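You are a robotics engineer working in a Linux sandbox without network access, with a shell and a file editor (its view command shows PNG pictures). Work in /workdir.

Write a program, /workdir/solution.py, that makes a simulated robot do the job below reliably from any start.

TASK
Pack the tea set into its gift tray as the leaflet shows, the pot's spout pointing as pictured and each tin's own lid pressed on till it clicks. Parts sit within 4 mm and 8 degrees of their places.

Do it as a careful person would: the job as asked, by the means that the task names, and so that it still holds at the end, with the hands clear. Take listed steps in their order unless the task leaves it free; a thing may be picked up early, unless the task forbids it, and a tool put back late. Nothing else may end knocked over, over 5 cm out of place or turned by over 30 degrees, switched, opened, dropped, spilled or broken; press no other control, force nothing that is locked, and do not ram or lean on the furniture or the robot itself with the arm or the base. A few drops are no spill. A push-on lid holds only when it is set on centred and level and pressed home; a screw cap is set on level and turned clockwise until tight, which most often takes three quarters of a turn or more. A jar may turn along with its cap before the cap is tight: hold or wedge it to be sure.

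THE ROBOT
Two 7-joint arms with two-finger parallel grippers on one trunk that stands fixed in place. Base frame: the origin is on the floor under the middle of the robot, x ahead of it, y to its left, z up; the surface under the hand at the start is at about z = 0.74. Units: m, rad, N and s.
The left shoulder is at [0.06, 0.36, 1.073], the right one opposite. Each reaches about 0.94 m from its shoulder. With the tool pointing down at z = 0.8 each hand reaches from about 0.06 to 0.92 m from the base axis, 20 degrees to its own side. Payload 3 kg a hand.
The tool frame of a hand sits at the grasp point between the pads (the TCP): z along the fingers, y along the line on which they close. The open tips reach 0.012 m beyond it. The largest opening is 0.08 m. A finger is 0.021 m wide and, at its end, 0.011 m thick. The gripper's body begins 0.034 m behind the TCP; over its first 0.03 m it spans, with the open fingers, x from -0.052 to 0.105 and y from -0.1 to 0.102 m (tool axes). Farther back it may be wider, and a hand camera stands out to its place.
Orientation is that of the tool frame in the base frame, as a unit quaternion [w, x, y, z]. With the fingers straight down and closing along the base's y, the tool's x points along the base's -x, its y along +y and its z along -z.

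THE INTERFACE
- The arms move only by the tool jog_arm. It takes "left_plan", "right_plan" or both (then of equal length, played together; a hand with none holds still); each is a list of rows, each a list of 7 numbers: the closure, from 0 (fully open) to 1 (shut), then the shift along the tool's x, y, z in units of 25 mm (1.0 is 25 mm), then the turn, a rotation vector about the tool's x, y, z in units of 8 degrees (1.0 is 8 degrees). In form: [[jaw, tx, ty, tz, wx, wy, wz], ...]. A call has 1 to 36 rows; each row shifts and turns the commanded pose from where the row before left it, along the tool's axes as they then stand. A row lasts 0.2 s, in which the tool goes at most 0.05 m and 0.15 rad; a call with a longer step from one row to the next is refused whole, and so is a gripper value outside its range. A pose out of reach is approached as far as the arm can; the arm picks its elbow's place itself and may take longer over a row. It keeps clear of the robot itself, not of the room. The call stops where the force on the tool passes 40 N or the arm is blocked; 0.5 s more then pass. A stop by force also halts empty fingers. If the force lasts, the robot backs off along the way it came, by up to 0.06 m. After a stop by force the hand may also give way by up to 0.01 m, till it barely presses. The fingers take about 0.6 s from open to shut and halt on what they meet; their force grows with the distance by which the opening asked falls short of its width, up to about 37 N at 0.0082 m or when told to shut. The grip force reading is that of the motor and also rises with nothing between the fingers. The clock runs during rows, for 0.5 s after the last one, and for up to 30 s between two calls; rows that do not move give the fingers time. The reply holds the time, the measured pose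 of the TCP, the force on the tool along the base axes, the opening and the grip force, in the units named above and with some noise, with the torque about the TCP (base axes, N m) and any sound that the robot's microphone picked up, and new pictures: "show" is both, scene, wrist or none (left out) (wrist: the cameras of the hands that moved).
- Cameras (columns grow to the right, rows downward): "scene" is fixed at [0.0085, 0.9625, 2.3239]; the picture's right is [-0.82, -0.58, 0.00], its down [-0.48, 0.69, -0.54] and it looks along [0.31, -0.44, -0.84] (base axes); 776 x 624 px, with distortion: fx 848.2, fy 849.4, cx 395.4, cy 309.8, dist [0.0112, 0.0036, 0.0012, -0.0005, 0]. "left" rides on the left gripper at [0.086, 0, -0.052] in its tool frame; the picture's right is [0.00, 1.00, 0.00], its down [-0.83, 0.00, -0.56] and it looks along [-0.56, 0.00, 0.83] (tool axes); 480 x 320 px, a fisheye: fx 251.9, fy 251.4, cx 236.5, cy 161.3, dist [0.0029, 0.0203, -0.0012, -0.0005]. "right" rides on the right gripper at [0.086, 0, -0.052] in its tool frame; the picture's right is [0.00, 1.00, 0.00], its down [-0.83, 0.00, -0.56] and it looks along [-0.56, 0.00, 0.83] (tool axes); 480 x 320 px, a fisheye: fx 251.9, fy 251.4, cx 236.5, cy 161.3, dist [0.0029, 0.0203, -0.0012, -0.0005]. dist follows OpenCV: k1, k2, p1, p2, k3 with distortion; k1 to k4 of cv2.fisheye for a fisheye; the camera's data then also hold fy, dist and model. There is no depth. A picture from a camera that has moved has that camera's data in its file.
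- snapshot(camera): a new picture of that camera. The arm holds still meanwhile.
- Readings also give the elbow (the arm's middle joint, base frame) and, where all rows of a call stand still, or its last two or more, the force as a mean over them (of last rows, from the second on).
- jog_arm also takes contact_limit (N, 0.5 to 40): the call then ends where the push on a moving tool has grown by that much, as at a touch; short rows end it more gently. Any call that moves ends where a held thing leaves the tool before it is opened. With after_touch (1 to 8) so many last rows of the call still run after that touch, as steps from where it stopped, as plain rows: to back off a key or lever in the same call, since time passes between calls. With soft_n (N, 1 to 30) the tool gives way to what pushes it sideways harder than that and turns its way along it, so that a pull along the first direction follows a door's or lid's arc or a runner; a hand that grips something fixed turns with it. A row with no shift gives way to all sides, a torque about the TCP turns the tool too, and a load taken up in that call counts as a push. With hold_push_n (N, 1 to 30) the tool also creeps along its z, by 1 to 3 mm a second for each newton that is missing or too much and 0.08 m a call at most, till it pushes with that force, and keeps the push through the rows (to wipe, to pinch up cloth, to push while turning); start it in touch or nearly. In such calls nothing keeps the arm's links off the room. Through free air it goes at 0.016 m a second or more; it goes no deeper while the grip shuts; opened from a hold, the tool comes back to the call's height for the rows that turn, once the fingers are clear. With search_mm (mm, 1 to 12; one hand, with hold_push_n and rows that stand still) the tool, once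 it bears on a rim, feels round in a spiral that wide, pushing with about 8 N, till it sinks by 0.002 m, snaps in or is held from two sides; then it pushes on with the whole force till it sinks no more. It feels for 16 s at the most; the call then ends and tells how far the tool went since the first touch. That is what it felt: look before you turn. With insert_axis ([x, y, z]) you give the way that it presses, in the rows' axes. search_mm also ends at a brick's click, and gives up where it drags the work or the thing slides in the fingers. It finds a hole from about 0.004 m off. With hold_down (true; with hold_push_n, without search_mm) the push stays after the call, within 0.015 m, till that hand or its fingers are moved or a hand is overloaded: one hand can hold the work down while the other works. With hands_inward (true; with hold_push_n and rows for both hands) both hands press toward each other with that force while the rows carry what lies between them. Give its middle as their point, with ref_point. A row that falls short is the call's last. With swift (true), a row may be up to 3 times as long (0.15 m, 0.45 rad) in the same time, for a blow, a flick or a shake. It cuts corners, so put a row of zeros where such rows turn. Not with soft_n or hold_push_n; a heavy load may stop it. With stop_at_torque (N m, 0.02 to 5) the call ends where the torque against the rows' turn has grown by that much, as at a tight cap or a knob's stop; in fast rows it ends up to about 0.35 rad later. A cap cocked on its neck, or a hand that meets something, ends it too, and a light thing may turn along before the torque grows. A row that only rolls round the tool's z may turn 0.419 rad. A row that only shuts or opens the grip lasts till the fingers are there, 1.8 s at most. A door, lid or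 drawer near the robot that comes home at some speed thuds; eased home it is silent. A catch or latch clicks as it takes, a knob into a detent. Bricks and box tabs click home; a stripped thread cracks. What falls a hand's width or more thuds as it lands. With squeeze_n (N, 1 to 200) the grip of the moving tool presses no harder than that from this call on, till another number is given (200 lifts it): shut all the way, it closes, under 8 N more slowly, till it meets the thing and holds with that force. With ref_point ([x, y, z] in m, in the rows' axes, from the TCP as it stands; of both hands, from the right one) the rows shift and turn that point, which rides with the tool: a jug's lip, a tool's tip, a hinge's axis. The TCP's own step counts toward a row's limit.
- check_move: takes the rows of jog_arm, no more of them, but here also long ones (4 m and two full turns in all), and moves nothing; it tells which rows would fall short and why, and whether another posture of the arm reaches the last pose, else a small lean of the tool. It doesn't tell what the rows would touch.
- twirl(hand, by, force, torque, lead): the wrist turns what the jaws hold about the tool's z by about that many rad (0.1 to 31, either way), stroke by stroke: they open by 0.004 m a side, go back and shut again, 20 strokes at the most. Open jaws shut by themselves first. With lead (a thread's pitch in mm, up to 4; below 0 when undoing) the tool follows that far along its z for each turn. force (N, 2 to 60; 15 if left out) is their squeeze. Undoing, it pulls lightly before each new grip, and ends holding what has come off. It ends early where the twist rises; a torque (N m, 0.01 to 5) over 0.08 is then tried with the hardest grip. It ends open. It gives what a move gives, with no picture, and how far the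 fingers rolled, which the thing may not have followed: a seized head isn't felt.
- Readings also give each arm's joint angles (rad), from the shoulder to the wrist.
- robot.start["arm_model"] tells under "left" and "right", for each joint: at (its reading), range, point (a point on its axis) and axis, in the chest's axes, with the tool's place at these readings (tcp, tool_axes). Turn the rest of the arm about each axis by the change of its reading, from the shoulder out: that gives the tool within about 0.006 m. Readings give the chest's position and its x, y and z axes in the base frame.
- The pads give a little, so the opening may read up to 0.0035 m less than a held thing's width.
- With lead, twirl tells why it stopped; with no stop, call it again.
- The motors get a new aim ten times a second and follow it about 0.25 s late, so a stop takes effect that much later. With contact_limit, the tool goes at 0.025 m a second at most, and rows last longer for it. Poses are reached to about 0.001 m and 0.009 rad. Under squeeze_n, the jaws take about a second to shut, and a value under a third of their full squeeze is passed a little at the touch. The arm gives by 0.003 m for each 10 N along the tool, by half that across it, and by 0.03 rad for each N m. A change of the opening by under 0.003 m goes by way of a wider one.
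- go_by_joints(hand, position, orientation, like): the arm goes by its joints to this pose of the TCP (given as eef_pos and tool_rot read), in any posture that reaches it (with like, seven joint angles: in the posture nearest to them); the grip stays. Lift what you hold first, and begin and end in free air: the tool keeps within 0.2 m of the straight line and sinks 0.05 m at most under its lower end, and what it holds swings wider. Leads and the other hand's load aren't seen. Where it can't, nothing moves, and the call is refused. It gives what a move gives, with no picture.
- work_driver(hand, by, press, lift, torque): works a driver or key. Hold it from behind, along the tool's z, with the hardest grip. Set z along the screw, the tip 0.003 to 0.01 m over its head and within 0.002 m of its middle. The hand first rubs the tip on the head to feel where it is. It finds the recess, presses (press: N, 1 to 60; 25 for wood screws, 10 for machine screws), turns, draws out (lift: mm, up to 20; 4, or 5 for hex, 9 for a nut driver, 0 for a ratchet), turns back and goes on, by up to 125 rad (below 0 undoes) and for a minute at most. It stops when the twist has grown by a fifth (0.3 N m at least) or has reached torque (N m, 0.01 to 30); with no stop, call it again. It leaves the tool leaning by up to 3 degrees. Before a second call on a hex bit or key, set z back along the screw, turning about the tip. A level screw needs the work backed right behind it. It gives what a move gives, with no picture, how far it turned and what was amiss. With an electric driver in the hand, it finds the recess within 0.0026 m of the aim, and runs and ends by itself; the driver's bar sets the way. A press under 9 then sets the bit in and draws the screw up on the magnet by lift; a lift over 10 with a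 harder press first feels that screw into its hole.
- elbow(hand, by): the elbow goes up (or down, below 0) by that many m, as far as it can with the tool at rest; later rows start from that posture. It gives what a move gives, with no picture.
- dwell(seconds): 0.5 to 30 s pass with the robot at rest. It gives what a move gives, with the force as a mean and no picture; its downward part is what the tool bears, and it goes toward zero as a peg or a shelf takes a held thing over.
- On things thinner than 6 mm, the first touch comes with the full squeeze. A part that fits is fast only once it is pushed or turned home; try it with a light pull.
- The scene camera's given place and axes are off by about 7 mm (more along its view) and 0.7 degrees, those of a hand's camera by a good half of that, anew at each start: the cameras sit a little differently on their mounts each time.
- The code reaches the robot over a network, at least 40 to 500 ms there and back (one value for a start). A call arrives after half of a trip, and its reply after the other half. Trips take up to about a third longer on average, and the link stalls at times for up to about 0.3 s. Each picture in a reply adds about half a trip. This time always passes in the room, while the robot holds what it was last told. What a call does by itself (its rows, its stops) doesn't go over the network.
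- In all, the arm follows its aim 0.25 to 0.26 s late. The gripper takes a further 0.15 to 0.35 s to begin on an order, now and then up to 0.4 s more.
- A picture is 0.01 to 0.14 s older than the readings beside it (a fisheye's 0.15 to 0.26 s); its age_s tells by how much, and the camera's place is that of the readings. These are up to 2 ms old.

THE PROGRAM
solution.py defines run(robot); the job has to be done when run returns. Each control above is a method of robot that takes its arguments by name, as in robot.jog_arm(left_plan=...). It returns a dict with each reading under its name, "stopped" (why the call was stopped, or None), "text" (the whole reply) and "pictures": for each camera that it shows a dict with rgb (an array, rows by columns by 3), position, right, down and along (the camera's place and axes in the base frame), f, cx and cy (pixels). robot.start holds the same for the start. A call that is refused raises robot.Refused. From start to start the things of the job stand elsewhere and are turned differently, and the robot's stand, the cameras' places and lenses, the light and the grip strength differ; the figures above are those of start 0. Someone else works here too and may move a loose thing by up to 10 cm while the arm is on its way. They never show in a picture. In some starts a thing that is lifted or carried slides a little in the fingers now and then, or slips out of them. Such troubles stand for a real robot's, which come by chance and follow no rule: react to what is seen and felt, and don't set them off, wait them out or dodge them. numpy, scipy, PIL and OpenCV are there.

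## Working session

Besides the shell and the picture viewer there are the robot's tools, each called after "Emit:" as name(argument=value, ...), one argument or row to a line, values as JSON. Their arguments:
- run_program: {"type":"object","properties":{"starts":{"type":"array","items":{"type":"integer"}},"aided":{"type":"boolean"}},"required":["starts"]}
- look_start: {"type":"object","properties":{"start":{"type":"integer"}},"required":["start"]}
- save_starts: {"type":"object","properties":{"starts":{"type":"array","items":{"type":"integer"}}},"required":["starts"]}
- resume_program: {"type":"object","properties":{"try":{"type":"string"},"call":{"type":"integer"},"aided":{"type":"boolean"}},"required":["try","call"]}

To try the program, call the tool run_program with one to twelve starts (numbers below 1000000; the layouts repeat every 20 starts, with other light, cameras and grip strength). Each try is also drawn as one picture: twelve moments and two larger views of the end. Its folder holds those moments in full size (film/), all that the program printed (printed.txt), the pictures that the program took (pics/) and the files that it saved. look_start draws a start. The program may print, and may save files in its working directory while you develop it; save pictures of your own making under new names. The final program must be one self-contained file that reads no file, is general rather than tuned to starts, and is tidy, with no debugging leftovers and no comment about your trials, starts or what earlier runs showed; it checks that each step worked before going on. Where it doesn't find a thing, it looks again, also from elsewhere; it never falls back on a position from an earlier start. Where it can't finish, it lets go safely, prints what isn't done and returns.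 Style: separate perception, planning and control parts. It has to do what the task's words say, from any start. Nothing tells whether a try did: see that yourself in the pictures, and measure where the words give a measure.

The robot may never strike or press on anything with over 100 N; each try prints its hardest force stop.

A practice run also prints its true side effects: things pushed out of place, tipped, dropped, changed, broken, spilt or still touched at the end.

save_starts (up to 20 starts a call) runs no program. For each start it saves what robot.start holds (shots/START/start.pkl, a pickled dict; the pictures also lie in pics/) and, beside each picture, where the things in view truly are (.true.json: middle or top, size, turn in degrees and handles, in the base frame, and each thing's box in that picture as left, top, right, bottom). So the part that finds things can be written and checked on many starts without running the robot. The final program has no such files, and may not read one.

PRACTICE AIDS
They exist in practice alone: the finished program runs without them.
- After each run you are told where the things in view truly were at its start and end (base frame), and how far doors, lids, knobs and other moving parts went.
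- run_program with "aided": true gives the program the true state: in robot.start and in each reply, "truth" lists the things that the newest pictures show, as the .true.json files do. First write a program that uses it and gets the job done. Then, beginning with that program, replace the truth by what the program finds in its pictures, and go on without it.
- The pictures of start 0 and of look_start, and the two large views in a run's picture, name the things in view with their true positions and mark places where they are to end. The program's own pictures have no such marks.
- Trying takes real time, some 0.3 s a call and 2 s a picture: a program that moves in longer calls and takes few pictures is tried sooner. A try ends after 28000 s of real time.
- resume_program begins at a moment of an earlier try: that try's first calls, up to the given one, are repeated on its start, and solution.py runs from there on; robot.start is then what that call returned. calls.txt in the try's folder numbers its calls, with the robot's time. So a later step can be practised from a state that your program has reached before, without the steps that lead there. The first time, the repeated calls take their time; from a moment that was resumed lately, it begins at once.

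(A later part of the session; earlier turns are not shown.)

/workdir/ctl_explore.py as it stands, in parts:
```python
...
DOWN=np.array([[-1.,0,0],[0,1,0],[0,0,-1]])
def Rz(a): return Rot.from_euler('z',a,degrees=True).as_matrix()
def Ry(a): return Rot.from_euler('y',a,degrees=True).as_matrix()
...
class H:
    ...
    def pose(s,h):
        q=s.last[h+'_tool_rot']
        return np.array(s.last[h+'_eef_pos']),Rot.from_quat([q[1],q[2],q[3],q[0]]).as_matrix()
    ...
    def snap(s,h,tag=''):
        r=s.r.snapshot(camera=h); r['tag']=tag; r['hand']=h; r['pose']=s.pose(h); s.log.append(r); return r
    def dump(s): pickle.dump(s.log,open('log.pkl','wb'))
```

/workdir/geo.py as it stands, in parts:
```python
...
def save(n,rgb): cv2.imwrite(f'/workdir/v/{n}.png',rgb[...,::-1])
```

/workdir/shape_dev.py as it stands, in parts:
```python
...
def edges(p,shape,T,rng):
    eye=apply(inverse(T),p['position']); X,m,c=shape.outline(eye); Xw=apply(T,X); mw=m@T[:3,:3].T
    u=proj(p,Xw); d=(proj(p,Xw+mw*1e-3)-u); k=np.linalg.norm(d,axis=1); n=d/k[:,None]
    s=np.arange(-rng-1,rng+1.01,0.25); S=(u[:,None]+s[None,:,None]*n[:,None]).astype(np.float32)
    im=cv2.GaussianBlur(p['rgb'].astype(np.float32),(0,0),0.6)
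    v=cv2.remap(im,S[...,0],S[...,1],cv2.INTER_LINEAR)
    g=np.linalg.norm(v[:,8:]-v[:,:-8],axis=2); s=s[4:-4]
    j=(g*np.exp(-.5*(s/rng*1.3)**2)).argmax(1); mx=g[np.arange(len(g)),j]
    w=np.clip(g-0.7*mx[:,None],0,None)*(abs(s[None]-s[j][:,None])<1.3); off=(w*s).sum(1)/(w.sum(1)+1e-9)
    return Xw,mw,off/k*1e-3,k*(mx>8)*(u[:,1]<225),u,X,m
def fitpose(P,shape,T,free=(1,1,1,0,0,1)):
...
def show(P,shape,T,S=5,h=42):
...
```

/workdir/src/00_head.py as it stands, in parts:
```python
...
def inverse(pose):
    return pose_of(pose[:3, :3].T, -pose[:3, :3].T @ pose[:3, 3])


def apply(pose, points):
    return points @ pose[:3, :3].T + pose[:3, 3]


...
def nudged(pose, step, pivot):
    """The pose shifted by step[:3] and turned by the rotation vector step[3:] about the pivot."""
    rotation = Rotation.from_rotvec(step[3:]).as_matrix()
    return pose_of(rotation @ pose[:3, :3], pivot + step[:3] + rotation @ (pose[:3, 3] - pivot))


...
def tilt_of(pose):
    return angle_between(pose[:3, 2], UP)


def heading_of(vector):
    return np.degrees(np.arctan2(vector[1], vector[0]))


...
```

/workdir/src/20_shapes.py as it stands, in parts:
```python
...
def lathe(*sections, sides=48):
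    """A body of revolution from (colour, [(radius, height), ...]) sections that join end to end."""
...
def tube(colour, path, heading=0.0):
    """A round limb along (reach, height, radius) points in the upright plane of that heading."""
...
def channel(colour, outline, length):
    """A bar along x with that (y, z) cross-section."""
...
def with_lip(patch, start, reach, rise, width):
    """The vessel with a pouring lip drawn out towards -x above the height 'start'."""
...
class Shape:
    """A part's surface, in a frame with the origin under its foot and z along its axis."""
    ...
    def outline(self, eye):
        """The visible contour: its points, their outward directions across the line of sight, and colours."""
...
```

View /workdir/v/sh0.png

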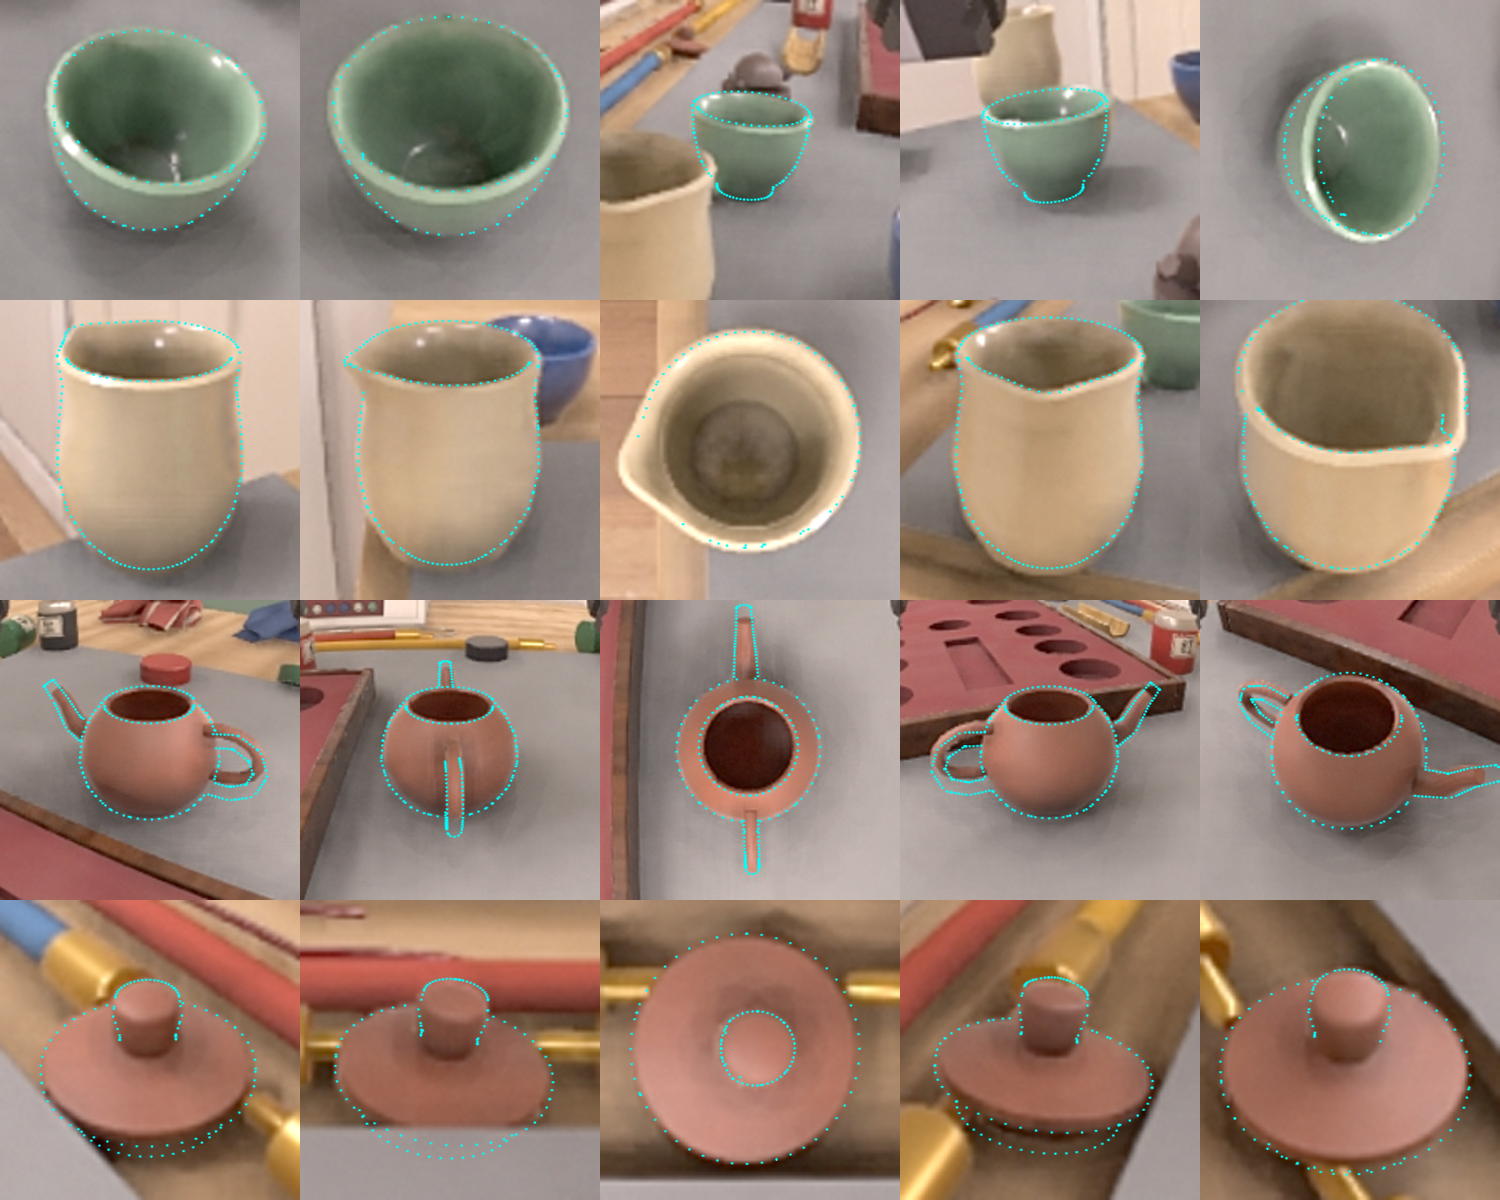

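View /workdir/v/sh1.png

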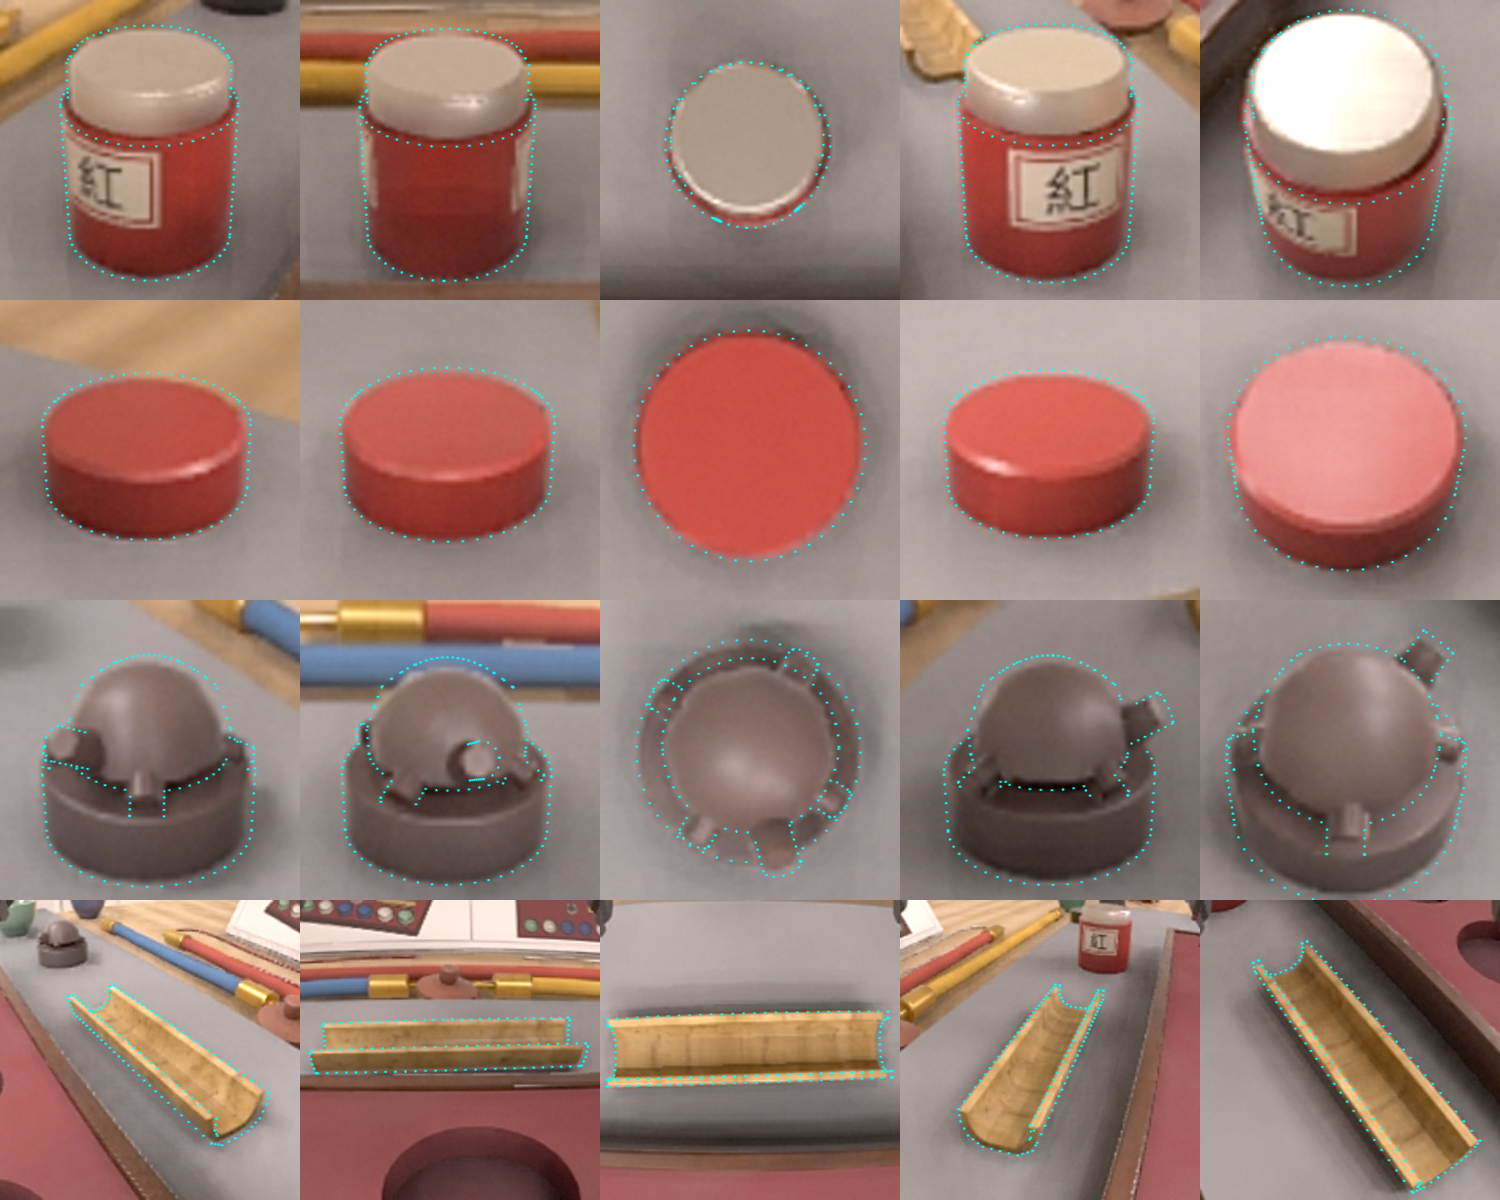

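```bash
cd /workdir; cat > sh2.py <<'EOF'
from shape_dev import *
from sh1 import jobs
from scipy.spatial import cKDTree
import sys
M={
'cup':(lambda p:Shape([lathe(('c',[(0,0),(p[0],0),(p[0],3),(p[1],7),(p[2],13),(p[3],22),(p[4],p[5]-1),(p[4]-.6,p[5]),(p[6]+.6,p[5]),(p[6],p[5]-1),(p[3]-2.5,22),(p[2]-2.5,13),(11,6),(0,4.5)]))]),[11,15.5,19,21.3,22.5,33,20.2]),
'jug':(lambda p:Shape([with_lip(lathe(('c',[(0,0),(p[0],0),(p[1],5),(p[2],13),(p[3],22),(p[4],33),(p[5],44),(p[6],p[7]-1),(p[6]-.6,p[7]),(p[8]+.6,p[7]),(p[8],p[7]-1),(p[5]-2.3,44),(20,22),(13,4),(0,3)]),sides=72),42,p[9],p[10],p[11]*4)]),[14,18,21.5,22.7,21.7,20,20.8,52,18.5,4.5,0,4.5]),
'pot':(lambda p:Shape([lathe(('c',[(0,0),(p[0],0),(p[1],5),(p[2],12),(p[3],20),(p[4],29),(p[5],37),(p[6]+1.5,p[7]),(p[6],p[7]),(p[6],40),(25,20),(14,3),(0,3)])),
  tube('c',[(27,p[8],p[9]),(p[10],p[11],p[12]),(p[13],34,p[14]),(p[15],p[16],p[17])],180),tube('c',[(25,p[18],p[19]),(35,p[20],p[19]),(p[21],p[22],p[19]),(p[23],26,p[19]),(p[24],p[25],p[19]),(35,p[26],p[19]),(27,p[27],p[19])])]),
  [17,23,27,28.3,27,22.5,16,42.5, 20,5,38,26,4.2,43,3.2,49,42,2.6, 34,2.6,35,43,32,46,43,20,16,15]),
'plid':(lambda p:Shape([lathe(('c',[(0,0),(14,0),(14,p[0]),(p[1],p[0]),(p[1],p[2]),(13,p[3]),(p[4],p[5]),(p[6],22.5),(p[7],24.3),(0,25)]))]),[7,19,9,12,5,14.5,6,4]),
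'tin':(lambda p:Shape([lathe(('c',[(0,0),(p[0],0),(p[0],p[1]),(p[2],p[1])]),('m',[(p[2],p[3]-2),(p[4],p[3]),(0,p[3])]))],[(p[2],p[1])]),[18.6,34,17,44.5,16]),
'lid':(lambda p:Shape([lathe(('c',[(0,0),(p[0],0),(p[0],p[1]-.8),(p[0]-.8,p[1]),(0,p[1])]))]),[18.6,13.6]),
'tor':(lambda p:Shape([lathe(('c',[(0,0),(p[0],0),(p[0],p[1]),(9,p[1]),(9,p[2]),(p[3],p[2]),(p[4],21),(p[5],26),(p[6],30),(0,p[7])])),tube('c',[(11,p[8],p[9]),(p[10],p[11],p[12])],-90)]+[tube('c',[(10,p[13],p[14]),(p[15],p[16],p[14])],a) for a in (p[17]*4,180-p[17]*4,-p[17]*4,p[17]*4-180)]),[18.5,12,16,13,13,11,6.5,31.5,19,3.5,19,24,2.5,17,2.3,16.5,14,11.25]),
'scoop':(lambda p:Shape([channel('c',[(0,0),(p[0],0),(p[1],3.5),(p[2],8),(p[3],p[4]),(p[5],p[4]),(p[2]-2.5,8),(7.5,4.5),(3,2.5),(-3,2.5),(-7.5,4.5),(2.5-p[2],8),(-p[5],p[4]),(-p[3],p[4]),(-p[2],8),(-p[1],3.5),(-p[0],0),(0,0)],p[6]*2)]),[5,10,12.3,13,13.5,10.5,54.5]),
}
rows=[]
for n,_,P,T,h in jobs:
    f,p0=M[n]; p0=np.array(p0,float); p=p0.copy(); free=(1,1,1,1,1,1) if n=='plid' else (1,1,0,0,0,1)
    for rng in (3,3,2,2,1.5,1.5):
        s=f(p)
        if rng==3: T=fitpose(P,s,T,free)
        E=[edges(q,s,T,rng) for q in P]; X,m,r,k=[np.concatenate([e[i] for e in E]) for i in range(4)]
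        cols=[]
        for i in range(len(p)):
            q=p.copy(); q[i]+=.3; s2=f(q); col=[]
            for pic,e in zip(P,E):
                X2,m2,_=s2.outline(apply(inverse(T),pic['position']))
                d,j=cKDTree(np.c_[X2,m2*.004]).query(np.c_[e[5],e[6]*.004]); col.append(((X2[j]-e[5])*(e[6]+m2[j])/2).sum(1)/.3*(d<.002))
            cols.append(np.concatenate(col))
        c=T[:3,3]; J=np.c_[np.c_[m,np.cross(X-c,m)]*free,np.array(cols).T]; x=np.zeros(J.shape[1]); lam=np.r_[[1e-4]*6,[1e-6]*len(p)]
        for it in range(6):
            w=k**2/(1+((r-J@x)*1e3*k/(rng/3))**2)
            x=np.linalg.solve(J.T@(J*w[:,None])+np.diag(lam),J.T@(w*r)+lam*np.r_[np.zeros(6),p0-p])
        T=nudged(T,x[:6],c); p=p+x[6:]
    print(n,p.round(1).tolist(),T[:3,3].round(4),round(heading_of(T[:3,0]),1),round(tilt_of(T),1),'res',np.median(abs(r[k>0])*1e3).round(2))
    rows.append(show(P,f(p),T,h=h))
save('sh0',np.vstack([rows[i] for i in (2,3,6,7)]))
EOF
time python3 sh2.py
```

```text
cup [12.3, 16.0, 19.0, 21.0, 22.2, 32.6, 19.9] [0.5989 0.4933 0.752 ] -0.0 0.0 res 0.53
jug [16.5, 19.1, 21.9, 22.9, 21.7, 20.1, 21.2, 51.6, 17.9, 3.5, -0.1, 4.3] [0.614  0.6049 0.752 ] -76.2 0.0 res 0.22
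pot [16.4, 20.7, 24.8, 27.0, 26.8, 23.5, 15.4, 42.3, 20.2, 4.9, 36.8, 26.4, 4.5, 40.6, 3.7, 46.4, 40.4, 2.9, 34.5, 2.5, 34.2, 43.6, 32.0, 44.5, 41.5, 21.9, 19.1, 17.5] [ 0.4452 -0.033   0.752 ] -178.5 0.0 res 0.26
plid [7.8, 18.8, 8.4, 11.9, 5.8, 14.6, 5.3, 2.7] [0.6878 0.2312 0.7425] -0.3 8.4 res 0.22
tin [18.3, 35.2, 16.8, 43.9, 16.0] [0.5983 0.091  0.752 ] 177.0 0.0 res 0.26
lid [18.6, 12.9] [ 0.5082 -0.165   0.752 ] 0.0 0.0 res 0.17
tor [18.2, 13.2, 17.6, 13.8, 12.9, 10.9, 6.3, 31.7, 18.7, 4.0, 17.7, 24.4, 2.9, 17.1, 2.4, 17.2, 13.7, 10.6] [0.6113 0.3851 0.752 ] -76.0 0.0 res 0.26
scoop [4.3, 10.0, 11.6, 13.0, 13.4, 10.0, 53.9] [0.5952 0.233  0.752 ] 91.2 0.0 res 0.17
real	0m17.504s
user	0m18.022s
sys	0m0.572s
```

View /workdir/v/sh0.png

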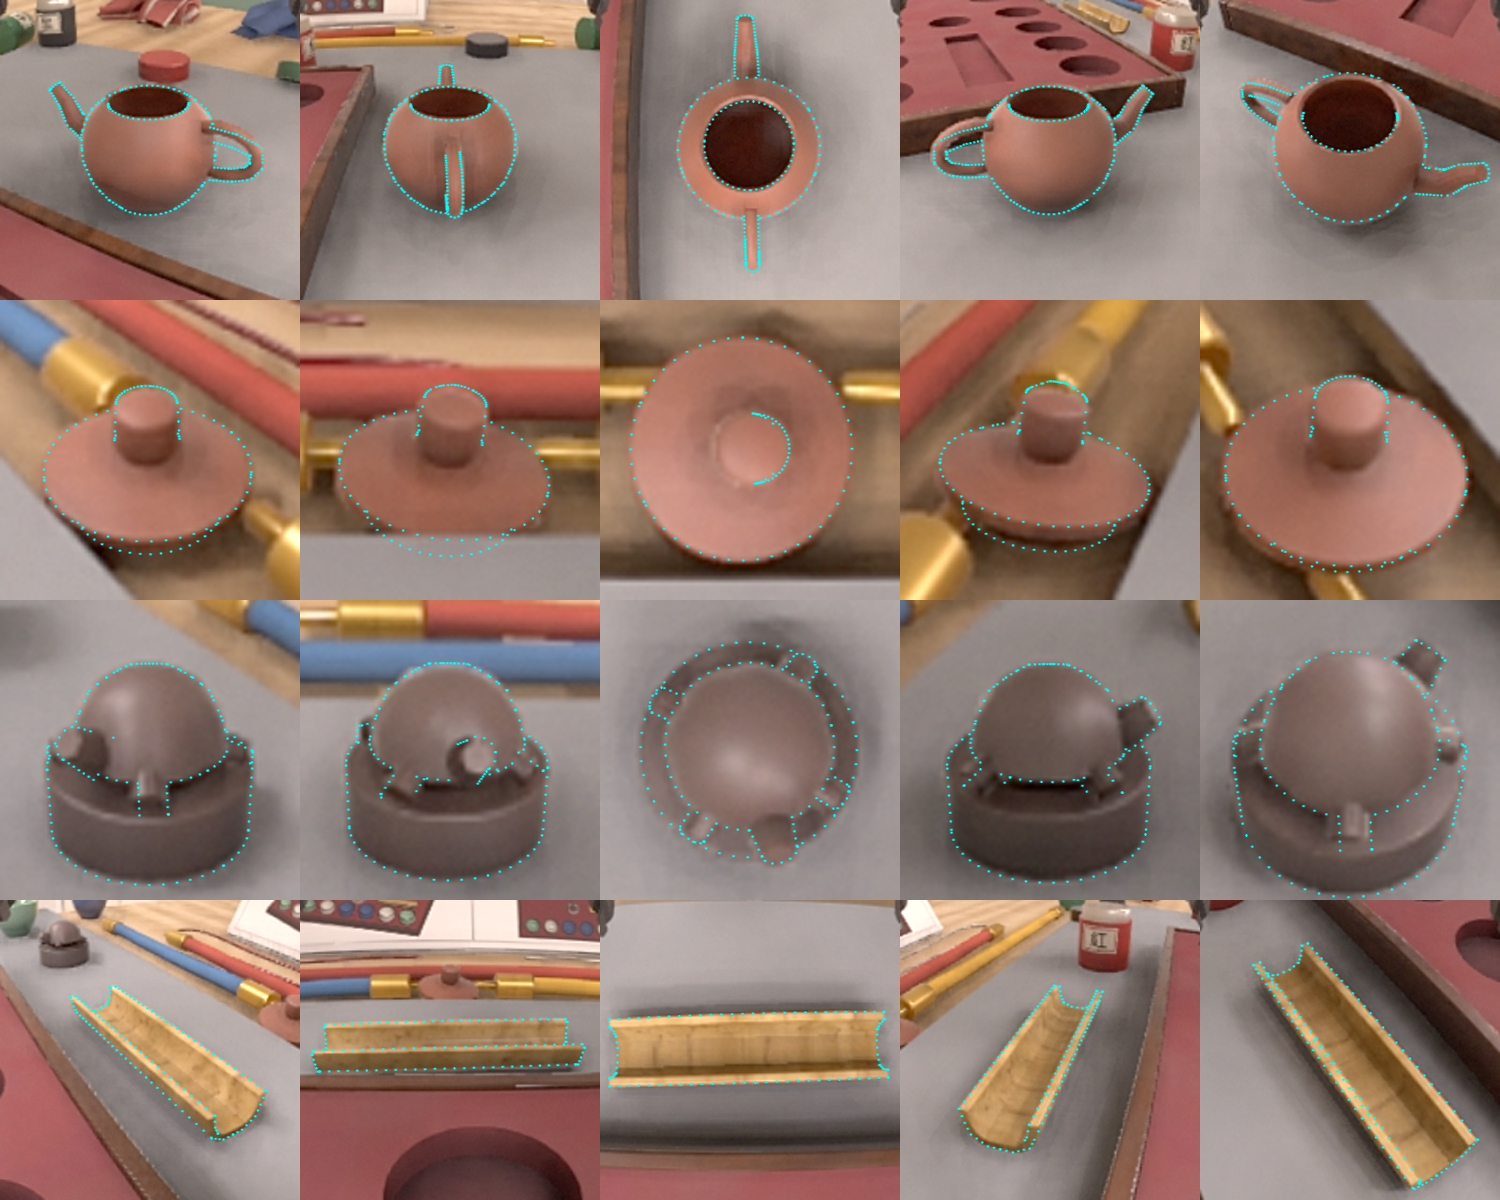

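```bash
cd /workdir
cat ctl_explore.py > solution.py; cat >> solution.py <<'EOF'
TR=np.array([0.44464,0.20525,0]); TY=np.degrees(-1.5803)
def hole(x,y): return TR+Rz(TY)@np.array([x,y,0])*1e-3
def extra(r): return [l for l in r['text'].split('\n') if not any(l.startswith(k) for k in ('left_','right_','chest','clock')) and 'joints allow' not in l]
def go(h,hand,p,R,step=0.04,jaw=None,still=1,**kw):
    rows=h.rows(hand,[(p,R)],step,jaw=jaw)+[[h.jaw[hand]]+[0.]*6]*still
    while rows:
        h.last=h.r.jog_arm(**{hand+'_plan':rows[:36]},**kw); rows=rows[36:]
    if h.last['stopped'] or extra(h.last): print('   ',h.last['stopped'],extra(h.last))
def fine(h,hand,p,R,tol=0.0005):
    for i in range(8):
        go(h,hand,p,R,still=0)
        if np.linalg.norm((h.pose(hand)[0]-p)[:2])<tol: break
def grip(h,hand,jaw,**kw):
    h.jaw[hand]=jaw; h.last=h.r.jog_arm(**{hand+'_plan':[[jaw]+[0.]*6]*3},**kw)
    print('   grip',h.last[hand+'_grip_width'],h.last[hand+'_grasp_force'],h.last[hand+'_force'],extra(h.last))
def up(h,hand,z=0.88):
    p,R=h.pose(hand); go(h,hand,[p[0],p[1],z],R)
def pick(h,hand,name,xy,z,yaw,w,sq=15):
    print(name); R=Rz(yaw)@DOWN
    go(h,hand,[*xy,0.88],R,jaw=max(0,1-(w+0.018)/0.08)); fine(h,hand,np.array([*xy,z+0.03]),R,.001)
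    go(h,hand,[*xy,z],R,step=.005,contact_limit=5); print('   at',((h.pose(hand)[0]-[*xy,z])*1000).round(1)); off=R.T@(h.pose(hand)[0]-[*xy,z])
    grip(h,hand,1.,squeeze_n=sq); up(h,hand); h.snap(hand,'held '+name); print('   w',h.last[hand+'_grip_width']); return off*[1,0,0]
def place(h,hand,xy,z,yaw,w,off,lid=False):
    R=Rz(yaw)@DOWN; xy=np.array([*xy[:2],0])+R@off; xy=xy[:2]
    go(h,hand,[*xy,0.88],R); fine(h,hand,np.array([*xy,z+0.004]),R); h.snap(hand,'over')
    go(h,hand,[*xy,z-0.03],R,step=.002,still=0,contact_limit=4); p=h.pose(hand)[0]; print('   touch',((p-[*xy,z])*1000).round(1),h.last[hand+'_force'])
    if lid:
        for f in (8,15,25):
            h.last=h.r.jog_arm(**{hand+'_plan':[[1.]+[0.]*6]*8},hold_push_n=f); p=h.pose(hand)[0]; print('   push',f,((p-[*xy,z])*1000).round(1),h.last[hand+'_force'],extra(h.last))
    grip(h,hand,max(0,1-(w+0.01)/0.08)); up(h,hand); h.snap(hand,'after')
def run(robot):
    h=H(robot)
    go(h,'right',[0.45,-0.4,1.0],DOWN)
    for tilt in (50,60,75,-30,-45):
        R=Rz(-90 if tilt<0 else 90)@Ry(tilt)@DOWN
        c=hole(-10,-35) if tilt>0 else hole(0,-35)
        go(h,'left',[c[0],c[1],0.88],R,jaw=1.); go(h,'left',[c[0],c[1],0.835],R)
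        go(h,'left',[c[0],c[1],0.775],R,step=.002,still=0,contact_limit=3); print('tilt',tilt,h.pose('left')[0][2]-0.7704,h.last['left_force'],h.last['left_torque'],h.last['left_joint angles'])
        if tilt in (75,-45): h.snap('left','env'); h.log.append(robot.snapshot(camera='scene')|{'tag':'scene'})
        up(h,'left',0.92)
        if tilt==75: go(h,'left',[c[0],c[1],0.92],DOWN)
    go(h,'left',[0.45,0.2,0.92],DOWN)
    o=pick(h,'left','pot',(0.4452,-0.033),0.752+0.027,1.5,0.056); place(h,'left',hole(-113.5,55.4),0.7704+0.027,TY+180,0.056,o)
    o=pick(h,'left','potlid',(0.6878-0.003,0.2312),0.7425+0.028,0,0.012); place(h,'left',hole(-113.5,55.4),0.7704+0.028+0.030,0,0.012,o*0)
    o=pick(h,'left','jug',(0.614,0.6049),0.752+0.033,-76,0.046); place(h,'left',hole(-21.6,63.3),0.7704+0.033,TY,0.046,o)
    o=pick(h,'left','tortoise',(0.6113,0.3851),0.752+0.028,-76+90,0.03); place(h,'left',hole(-11.8,-5.85),0.7704+0.028,TY+90,0.03,o)
    o=pick(h,'left','scoop',(0.5952,0.233),0.752+0.017,91.2,0.026); place(h,'left',hole(98,-4.8),0.7704+0.017,TY+180,0.026,o)
    o=pick(h,'left','cup',(0.5989,0.4933),0.752+0.031,0,0.046); place(h,'left',hole(-143.16,-69),0.7704+0.031,TY,0.046,o)
    go(h,'left',[0.45,0.55,1.0],DOWN)
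    o=pick(h,'right','tin',(0.5983,0.091),0.752+0.034,90,0.038); place(h,'right',hole(41.55,63.3),0.7704+0.034,90,0.038,o)
    o=pick(h,'right','lid',(0.5082,-0.165),0.752+0.015,90,0.038,30); place(h,'right',hole(41.55,63.3),0.7704+0.015+0.045-0.010,90,0.038,o,True)
    h.dump()
EOF
```

```text
(no output)
```

Emit:
run_program(
  starts=[13],
)

```text
start 13: the program ran to its end; ended at 297 s after 171 calls; force stops 2, the hardest at 44 N; side effects: none; picture: runs/005_start13/film.png
truly, at the start (base frame, m): green tasting cup middle [0.447, 0.441, 0.769], turned 22.0 degrees; white tasting cup middle [0.358, 0.601, 0.769], turned -4.0 degrees; blue tasting cup middle [0.708, 0.568, 0.757], turned -113.0 degrees; blue tasting cup middle [0.525, 0.572, 0.769], turned -21.0 degrees; white tasting cup middle [0.431, 0.587, 0.769], turned -62.0 degrees; green tasting cup middle [0.599, 0.493, 0.769], turned 76.0 degrees; small clay pot middle [0.446, -0.034, 0.774], turned -178.0 degrees; small clay pot lid middle [0.686, 0.23, 0.754], turned 92.0 degrees; cream sharing jug middle [0.614, 0.605, 0.778], turned -75.0 degrees; small red tin middle [0.599, 0.09, 0.774], turned 177.0 degrees; small green tin middle [0.698, -0.191, 0.759], turned -165.0 degrees; small black tin middle [0.64, -0.196, 0.774], turned -165.0 degrees; bamboo leaf scoop middle [0.595, 0.233, 0.759], turned 92.0 degrees; clay tortoise middle [0.61, 0.385, 0.768], turned -76.0 degrees; red tin lid middle [0.509, -0.166, 0.759], turned -134.0 degrees; green tin lid middle [0.416, -0.213, 0.755], turned -143.0 degrees
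truly, at the end (base frame, m): green tasting cup middle [0.4, 0.448, 0.77], turned 12.0 degrees; white tasting cup middle [0.358, 0.601, 0.769], turned -4.0 degrees; blue tasting cup middle [0.704, 0.567, 0.757], turned -108.0 degrees; blue tasting cup middle [0.526, 0.575, 0.769], turned -23.0 degrees; white tasting cup middle [0.431, 0.587, 0.769], turned -62.0 degrees; small clay pot middle [0.724, 0.387, 0.784], turned 171.0 degrees; small clay pot lid middle [0.729, 0.384, 0.811], turned -13.0 degrees; cream sharing jug middle [0.632, 0.398, 0.802], turned 168.0 degrees; small red tin middle [0.555, 0.1, 0.771], turned -101.0 degrees; small green tin middle [0.698, -0.191, 0.759], turned -165.0 degrees; bamboo leaf scoop middle [0.595, 0.233, 0.759], turned 92.0 degrees; clay tortoise middle [0.637, 0.471, 0.798], turned 166.0 degrees; red tin lid middle [0.507, 0.164, 0.759], turned -134.0 degrees; green tin lid middle [0.416, -0.214, 0.755], turned -143.0 degrees; black tin lid middle [0.647, -0.067, 0.759], turned 24.0 degrees; grey work board middle [0.485, 0.205, 0.746], turned -90.0 degrees
tops so far: 2, the hardest at 44 N']
    None ['stops so far: 2, the hardest at 44 N']
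tin
    None ['stops so far: 2, the hardest at 44 N']
    None ['stops so far: 2, the hardest at 44 N']
    None ['stops so far: 2, the hardest at 44 N']
    None ['stops so far: 2, the hardest at 44 N']
   at [-1.  -0.6  0.4]
   grip 0.0373 12.3 [-0.5, -0.5, -0.7] ['stops so far: 2, the hardest at 44 N']
    stopped in row 4 (right hand): the held thing left the tool; the commanded pose is now the measured one ['stops so far: 2, the hardest at 44 N', 'stopped in row 4 (right hand): the held thing left the tool; the commanded pose is now the measured one']
   w 0.0195
    None ['stops so far: 2, the hardest at 44 N']
    None ['stops so far: 2, the hardest at 44 N']
    None ['stops so far: 2, the hardest at 44 N']
    None ['stops so far: 2, the hardest at 44 N']
    None ['stops so far: 2, the hardest at 44 N']
    None ['stops so far: 2, the hardest at 44 N']
    None ['stops so far: 2, the hardest at 44 N']
    None ['stops so far: 2, the hardest at 44 N']
    None ['stops so far: 2, the hardest at 44 N']
   touch [ -0.4  -0.6 -30.6] [-0.2, -0.4, 0.3]
   grip 0.0476 0.1 [0.2, -0.2, -0.3] ['stops so far: 2, the hardest at 44 N']
    None ['stops so far: 2, the hardest at 44 N']
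lid
    None ['stops so far: 2, the hardest at 44 N']
    None ['stops so far: 2, the hardest at 44 N']
    None ['stops so far: 2, the hardest at 44 N']
    None ['stops so far: 2, the hardest at 44 N']
    None ['stops so far: 2, the hardest at 44 N']
   at [-0.1 -0.1  0.5]
   grip 0.0372 27.7 [-0.4, -0.1, 0.1] ['stops so far: 2, the hardest at 44 N']
    None ['stops so far: 2, the hardest at 44 N']
   w 0.0372
    None ['stops so far: 2, the hardest at 44 N']
    None ['stops so far: 2, the hardest at 44 N']
    None ['stops so far: 2, the hardest at 44 N']
    None ['stops so far: 2, the hardest at 44 N']
    None ['stops so far: 2, the hardest at 44 N']
    None ['stops so far: 2, the hardest at 44 N']
    None ['stops so far: 2, the hardest at 44 N']
   touch [  0.8   1.  -29.4] [0.2, 0.6, -0.5]
   push 8 [  0.9   1.2 -53.5] [-1.4, -2.1, 4.7] ['stops so far: 2, the hardest at 44 N']
   push 15 [  1.2   1.6 -53.5] [-6.2, -6.2, 16.5] ['stops so far: 2, the hardest at 44 N']
   push 25 [  1.5   2.  -54.6] [-5.6, -8.9, 25.2] ['stops so far: 2, the hardest at 44 N']
   grip 0.0478 0.0 [0.4, 0.5, -0.1] ['stops so far: 2, the hardest at 44 N']
    None ['stops so far: 2, the hardest at 44 N']
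```

```bash
cd /workdir; d=$(ls -d runs/* | tail -1); cut -c1-330 $d/printed.txt | head -52
```

```text
    stopped in row 26 (left hand): the force on the tool changed by as much as was asked; the commanded pose now lies on the row's line, as far along as the tool got ["stopped in row 26 (left hand): the force on the tool changed by as much as was asked; the commanded pose now lies on the row's line, as far along as the tool got"
tilt 50 0.01629999999999998 [0.0, -0.8, -0.1] [-0.02, 0.04, -0.03] [0.045, 0.323, 0.07, 2.63, 1.513, 0.846, 0.251]
    stopped in row 22 (left hand): the force on the tool changed by as much as was asked; the commanded pose now lies on the row's line, as far along as the tool got ["stopped in row 22 (left hand): the force on the tool changed by as much as was asked; the commanded pose now lies on the row's line, as far along as the tool got"
tilt 60 0.022399999999999975 [-0.2, 0.2, 0.5] [0.03, 0.0, 0.0] [0.005, 0.37, 0.019, 2.609, 1.492, 1.038, 0.188]
    stopped in row 15 (left hand): the force on the tool changed by as much as was asked; the commanded pose now lies on the row's line, as far along as the tool got ["stopped in row 15 (left hand): the force on the tool changed by as much as was asked; the commanded pose now lies on the row's line, as far along as the tool got"
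tilt 75 0.0393 [0.4, -0.4, 0.1] [0.02, -0.02, 0.01] [-0.066, 0.463, -0.028, 2.562, 1.45, 1.335, 0.12]
    stopped in row 27 (left hand): the force on the tool passed its limit at 40 N (the readings are from after the stop); the commanded pose is now the measured one ['stops so far: 1, the hardest at 40 N', 'stopped in row 27 (left hand): the force on the tool passed its limit at 40 N (the readings are from after the stop); the c
tilt -30 0.016199999999999992 [1.3, -0.2, -0.3] [0.03, 0.01, -0.02] [0.609, 0.258, -0.239, 2.653, 1.538, 0.546, -2.656]
    None ['stops so far: 1, the hardest at 40 N']
    None ['stops so far: 1, the hardest at 40 N']
    None ['stops so far: 1, the hardest at 40 N']
    stopped in row 19 (left hand): the force on the tool changed by as much as was asked; the commanded pose now lies on the row's line, as far along as the tool got ['stops so far: 1, the hardest at 40 N', "stopped in row 19 (left hand): the force on the tool changed by as much as was asked; the commanded pose now lies on the r
tilt -45 0.033499999999999974 [-0.1, -0.7, 0.5] [0.05, 0.02, 0.04] [0.569, 0.246, -0.351, 2.667, 1.576, 0.843, -2.8]
    None ['stops so far: 1, the hardest at 40 N']
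    None ['stops so far: 1, the hardest at 40 N']
pot
    None ['stops so far: 1, the hardest at 40 N']
    None ['stops so far: 1, the hardest at 40 N']
    None ['stops so far: 1, the hardest at 40 N']
    None ['stops so far: 1, the hardest at 40 N']
    None ['stops so far: 1, the hardest at 40 N']
    None ['stops so far: 1, the hardest at 40 N']
    None ['stops so far: 1, the hardest at 40 N']
   at [-0.3 -1.7  0.6]
   grip 0.0562 12.3 [0.1, 0.7, -1.4] ['stops so far: 1, the hardest at 40 N']
    None ['stops so far: 1, the hardest at 40 N']
   w 0.0562
    None ['stops so far: 1, the hardest at 40 N']
    None ['stops so far: 1, the hardest at 40 N']
    None ['stops so far: 1, the hardest at 40 N']
    None ['stops so far: 1, the hardest at 40 N']
    stopped in row 8 (left hand): the force on the tool changed by as much as was asked; the commanded pose now lies on the row's line, as far along as the tool got ['stops so far: 1, the hardest at 40 N', "stopped in row 8 (left hand): the force on the tool changed by as much as was asked; the commanded pose now lies on the row
   touch [ 1.3 -0.1 -9.3] [-0.5, 0.9, 0.0]
   grip 0.0665 0.0 [-0.1, 0.1, -0.1] ['stops so far: 1, the hardest at 40 N']
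    None ['stops so far: 1, the hardest at 40 N']
potlid
    None ['stops so far: 1, the hardest at 40 N']
    None ['stops so far: 1, the hardest at 40 N']
    None ['stops so far: 1, the hardest at 40 N']
    None ['stops so far: 1, the hardest at 40 N']
    None ['stops so far: 1, the hardest at 40 N']
   at [ 1.7  1.  -0.4]
   grip 0.0108 16.5 [0.4, 0.2, 1.4] ['stops so far: 1, the hardest at 40 N']
    None ['stops so far: 1, the hardest at 40 N']
   w 0.0108
    None ['stops so far: 1, the hardest at 40 N']
    None ['stops so far: 1, the hardest at 40 N']
    None ['stops so far: 1, the hardest at 40 N']
    None ['stops so far: 1, the hardest at 40 N']
    stopped in row 7 (left hand): the force on the tool changed by as much as was asked; the commanded pose now lies on the row's line, as far along as the tool got ['stops so far: 1, the hardest at 40 N', "stopped in row 7 (left hand): the force on the tool changed by as much as was asked; the commanded pose now lies on the row
   touch [ 0.5  0.3 -4. ] [0.3, -0.6, -0.2]
   grip 0.0215 0.0 [0.2, 0.0, -0.5] ['stops so far: 1, the hardest at 40 N']
```

View /workdir/runs/005_start13/film.png

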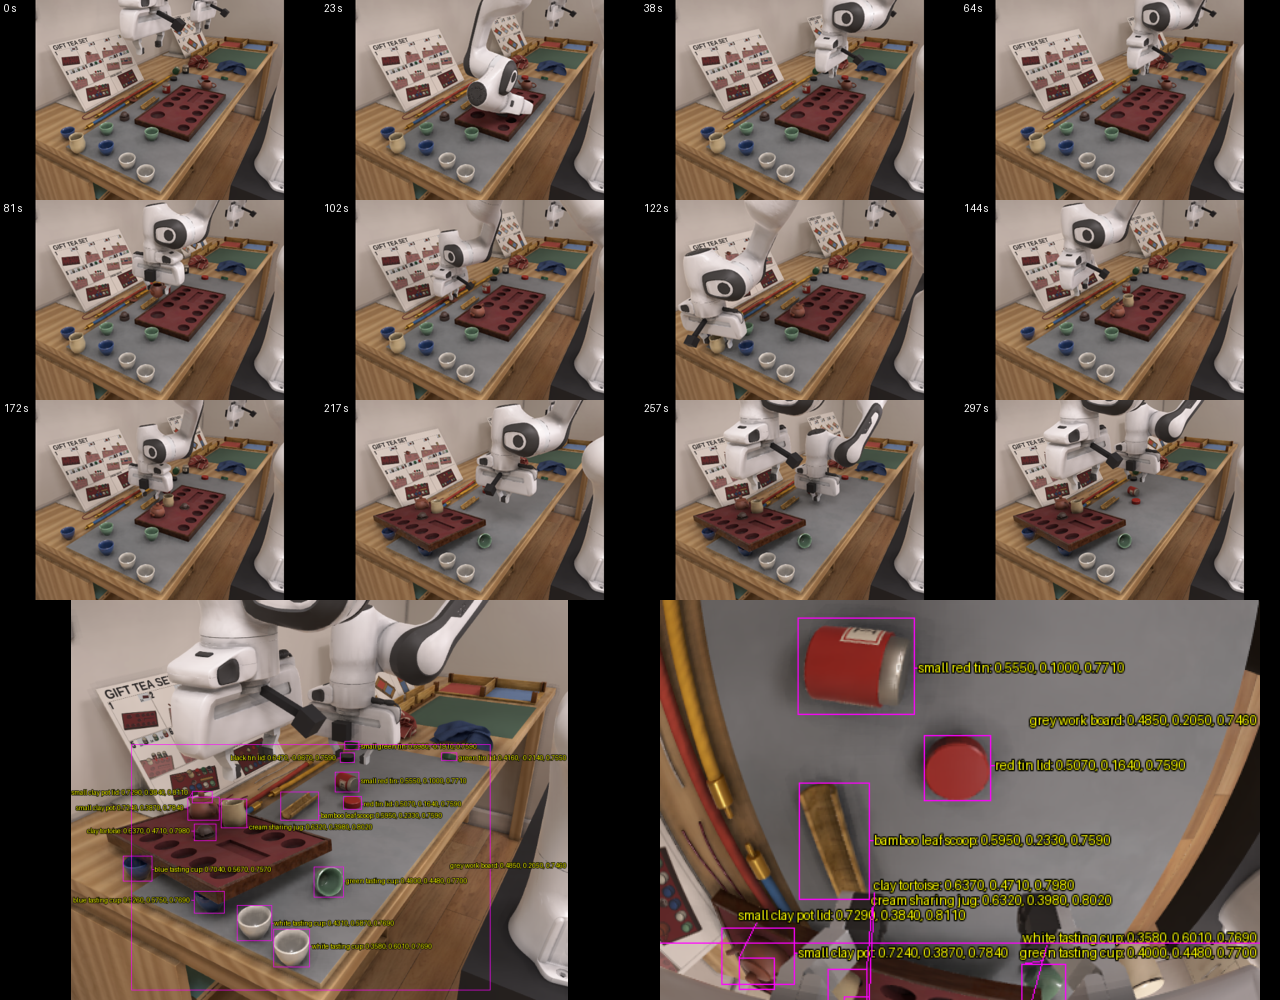

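```bash
cd /workdir; grep -v "^    None \['stops so far: [0-9], the hardest at 4[0-9] N'\]$" runs/005_start13/printed.txt | sed "s/\['stops so far.*//" | cut -c1-130 | sed -n 18,60p
```

```text
potlid
   at [ 1.7  1.  -0.4]
   grip 0.0108 16.5 [0.4, 0.2, 1.4] 
   w 0.0108
    stopped in row 7 (left hand): the force on the tool changed by as much as was asked; the commanded pose now lies on the row's 
   touch [ 0.5  0.3 -4. ] [0.3, -0.6, -0.2]
   grip 0.0215 0.0 [0.2, 0.0, -0.5] 
jug
   at [-1.1 -0.1 -0.3]
   grip 0.0445 12.8 [0.7, -0.3, -0.1] 
   w 0.0442
    stopped in row 10 (left hand): the force on the tool changed by as much as was asked; the commanded pose now lies on the row's
   touch [-1.5  0.1 -9.8] [-0.7, -0.3, -0.5]
   grip 0.0564 0.0 [0.3, 0.8, 0.0] 
tortoise
   at [-1.   0.8 -2.2]
   grip 0.0258 11.9 [1.0, -0.8, 0.7] 
   w 0.0258
    stopped in row 11 (left hand): the force on the tool changed by as much as was asked; the commanded pose now lies on the row's
   touch [ -0.2   0.9 -13.1] [-0.1, -0.6, 0.5]
   grip 0.0399 0.1 [-2.0, 0.0, -0.4] 
scoop
    stopped in row 6 (left hand): the force on the tool changed by as much as was asked; the commanded pose now lies on the row's 
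   at [-0.1 -0.3 10.8]
   grip 0.0001 13.1 [0.1, 1.5, -0.2] 
   w 0.0001
    stopped in row 10 (left hand): the force on the tool changed by as much as was asked; the commanded pose now lies on the row's
   touch [ -1.   -0.5 -10.4] [0.5, 1.0, -1.4]
   grip 0.0109 0.0 [2.0, 0.3, 1.9] 
cup
    stopped in row 2 (left hand): the force on the tool passed its limit at 44 N (the readings are from after the stop); the comma
    stopped in row 2 (left hand): the force on the tool changed by as much as was asked; the commanded pose now lies on the row's 
   at [ 1.9  0.  35.1]
   grip 0.0 3.1 [2.0, 0.6, 2.4] 
   w 0.0
   touch [  1.    2.  -28.3] [-0.5, -0.2, -1.0]
   grip 0.0555 0.2 [0.6, 0.2, -0.3] 
tin
   at [-1.  -0.6  0.4]
   grip 0.0373 12.3 [-0.5, -0.5, -0.7] 
    stopped in row 4 (right hand): the held thing left the tool; the commanded pose is now the measured one 
   w 0.0195
   touch [ -0.4  -0.6 -30.6] [-0.2, -0.4, 0.3]
```

```bash
cd /workdir
python3 -c "
from geo import *
L=pickle.load(open('runs/005_start13/log.pkl','rb'))
print([(i,l['tag']) for i,l in enumerate(L)])
ims=[L[i]['pictures'][L[i]['hand']]['rgb'][::-1,::-1] for i in (4,5,7,8,10,11,13,14,25)]
save('held',(255*np.clip(np.vstack([np.hstack(ims[i:i+3]) for i in (0,3,6)])/220.,0,1)**.8).astype(np.uint8))
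"
```

```text
[(0, 'env'), (1, 'scene'), (2, 'env'), (3, 'scene'), (4, 'held pot'), (5, 'over'), (6, 'after'), (7, 'held potlid'), (8, 'over'), (9, 'after'), (10, 'held jug'), (11, 'over'), (12, 'after'), (13, 'held tortoise'), (14, 'over'), (15, 'after'), (16, 'held scoop'), (17, 'over'), (18, 'after'), (19, 'held cup'), (20, 'over'), (21, 'after'), (22, 'held tin'), (23, 'over'), (24, 'after'), (25, 'held lid'), (26, 'over'), (27, 'after')]
```

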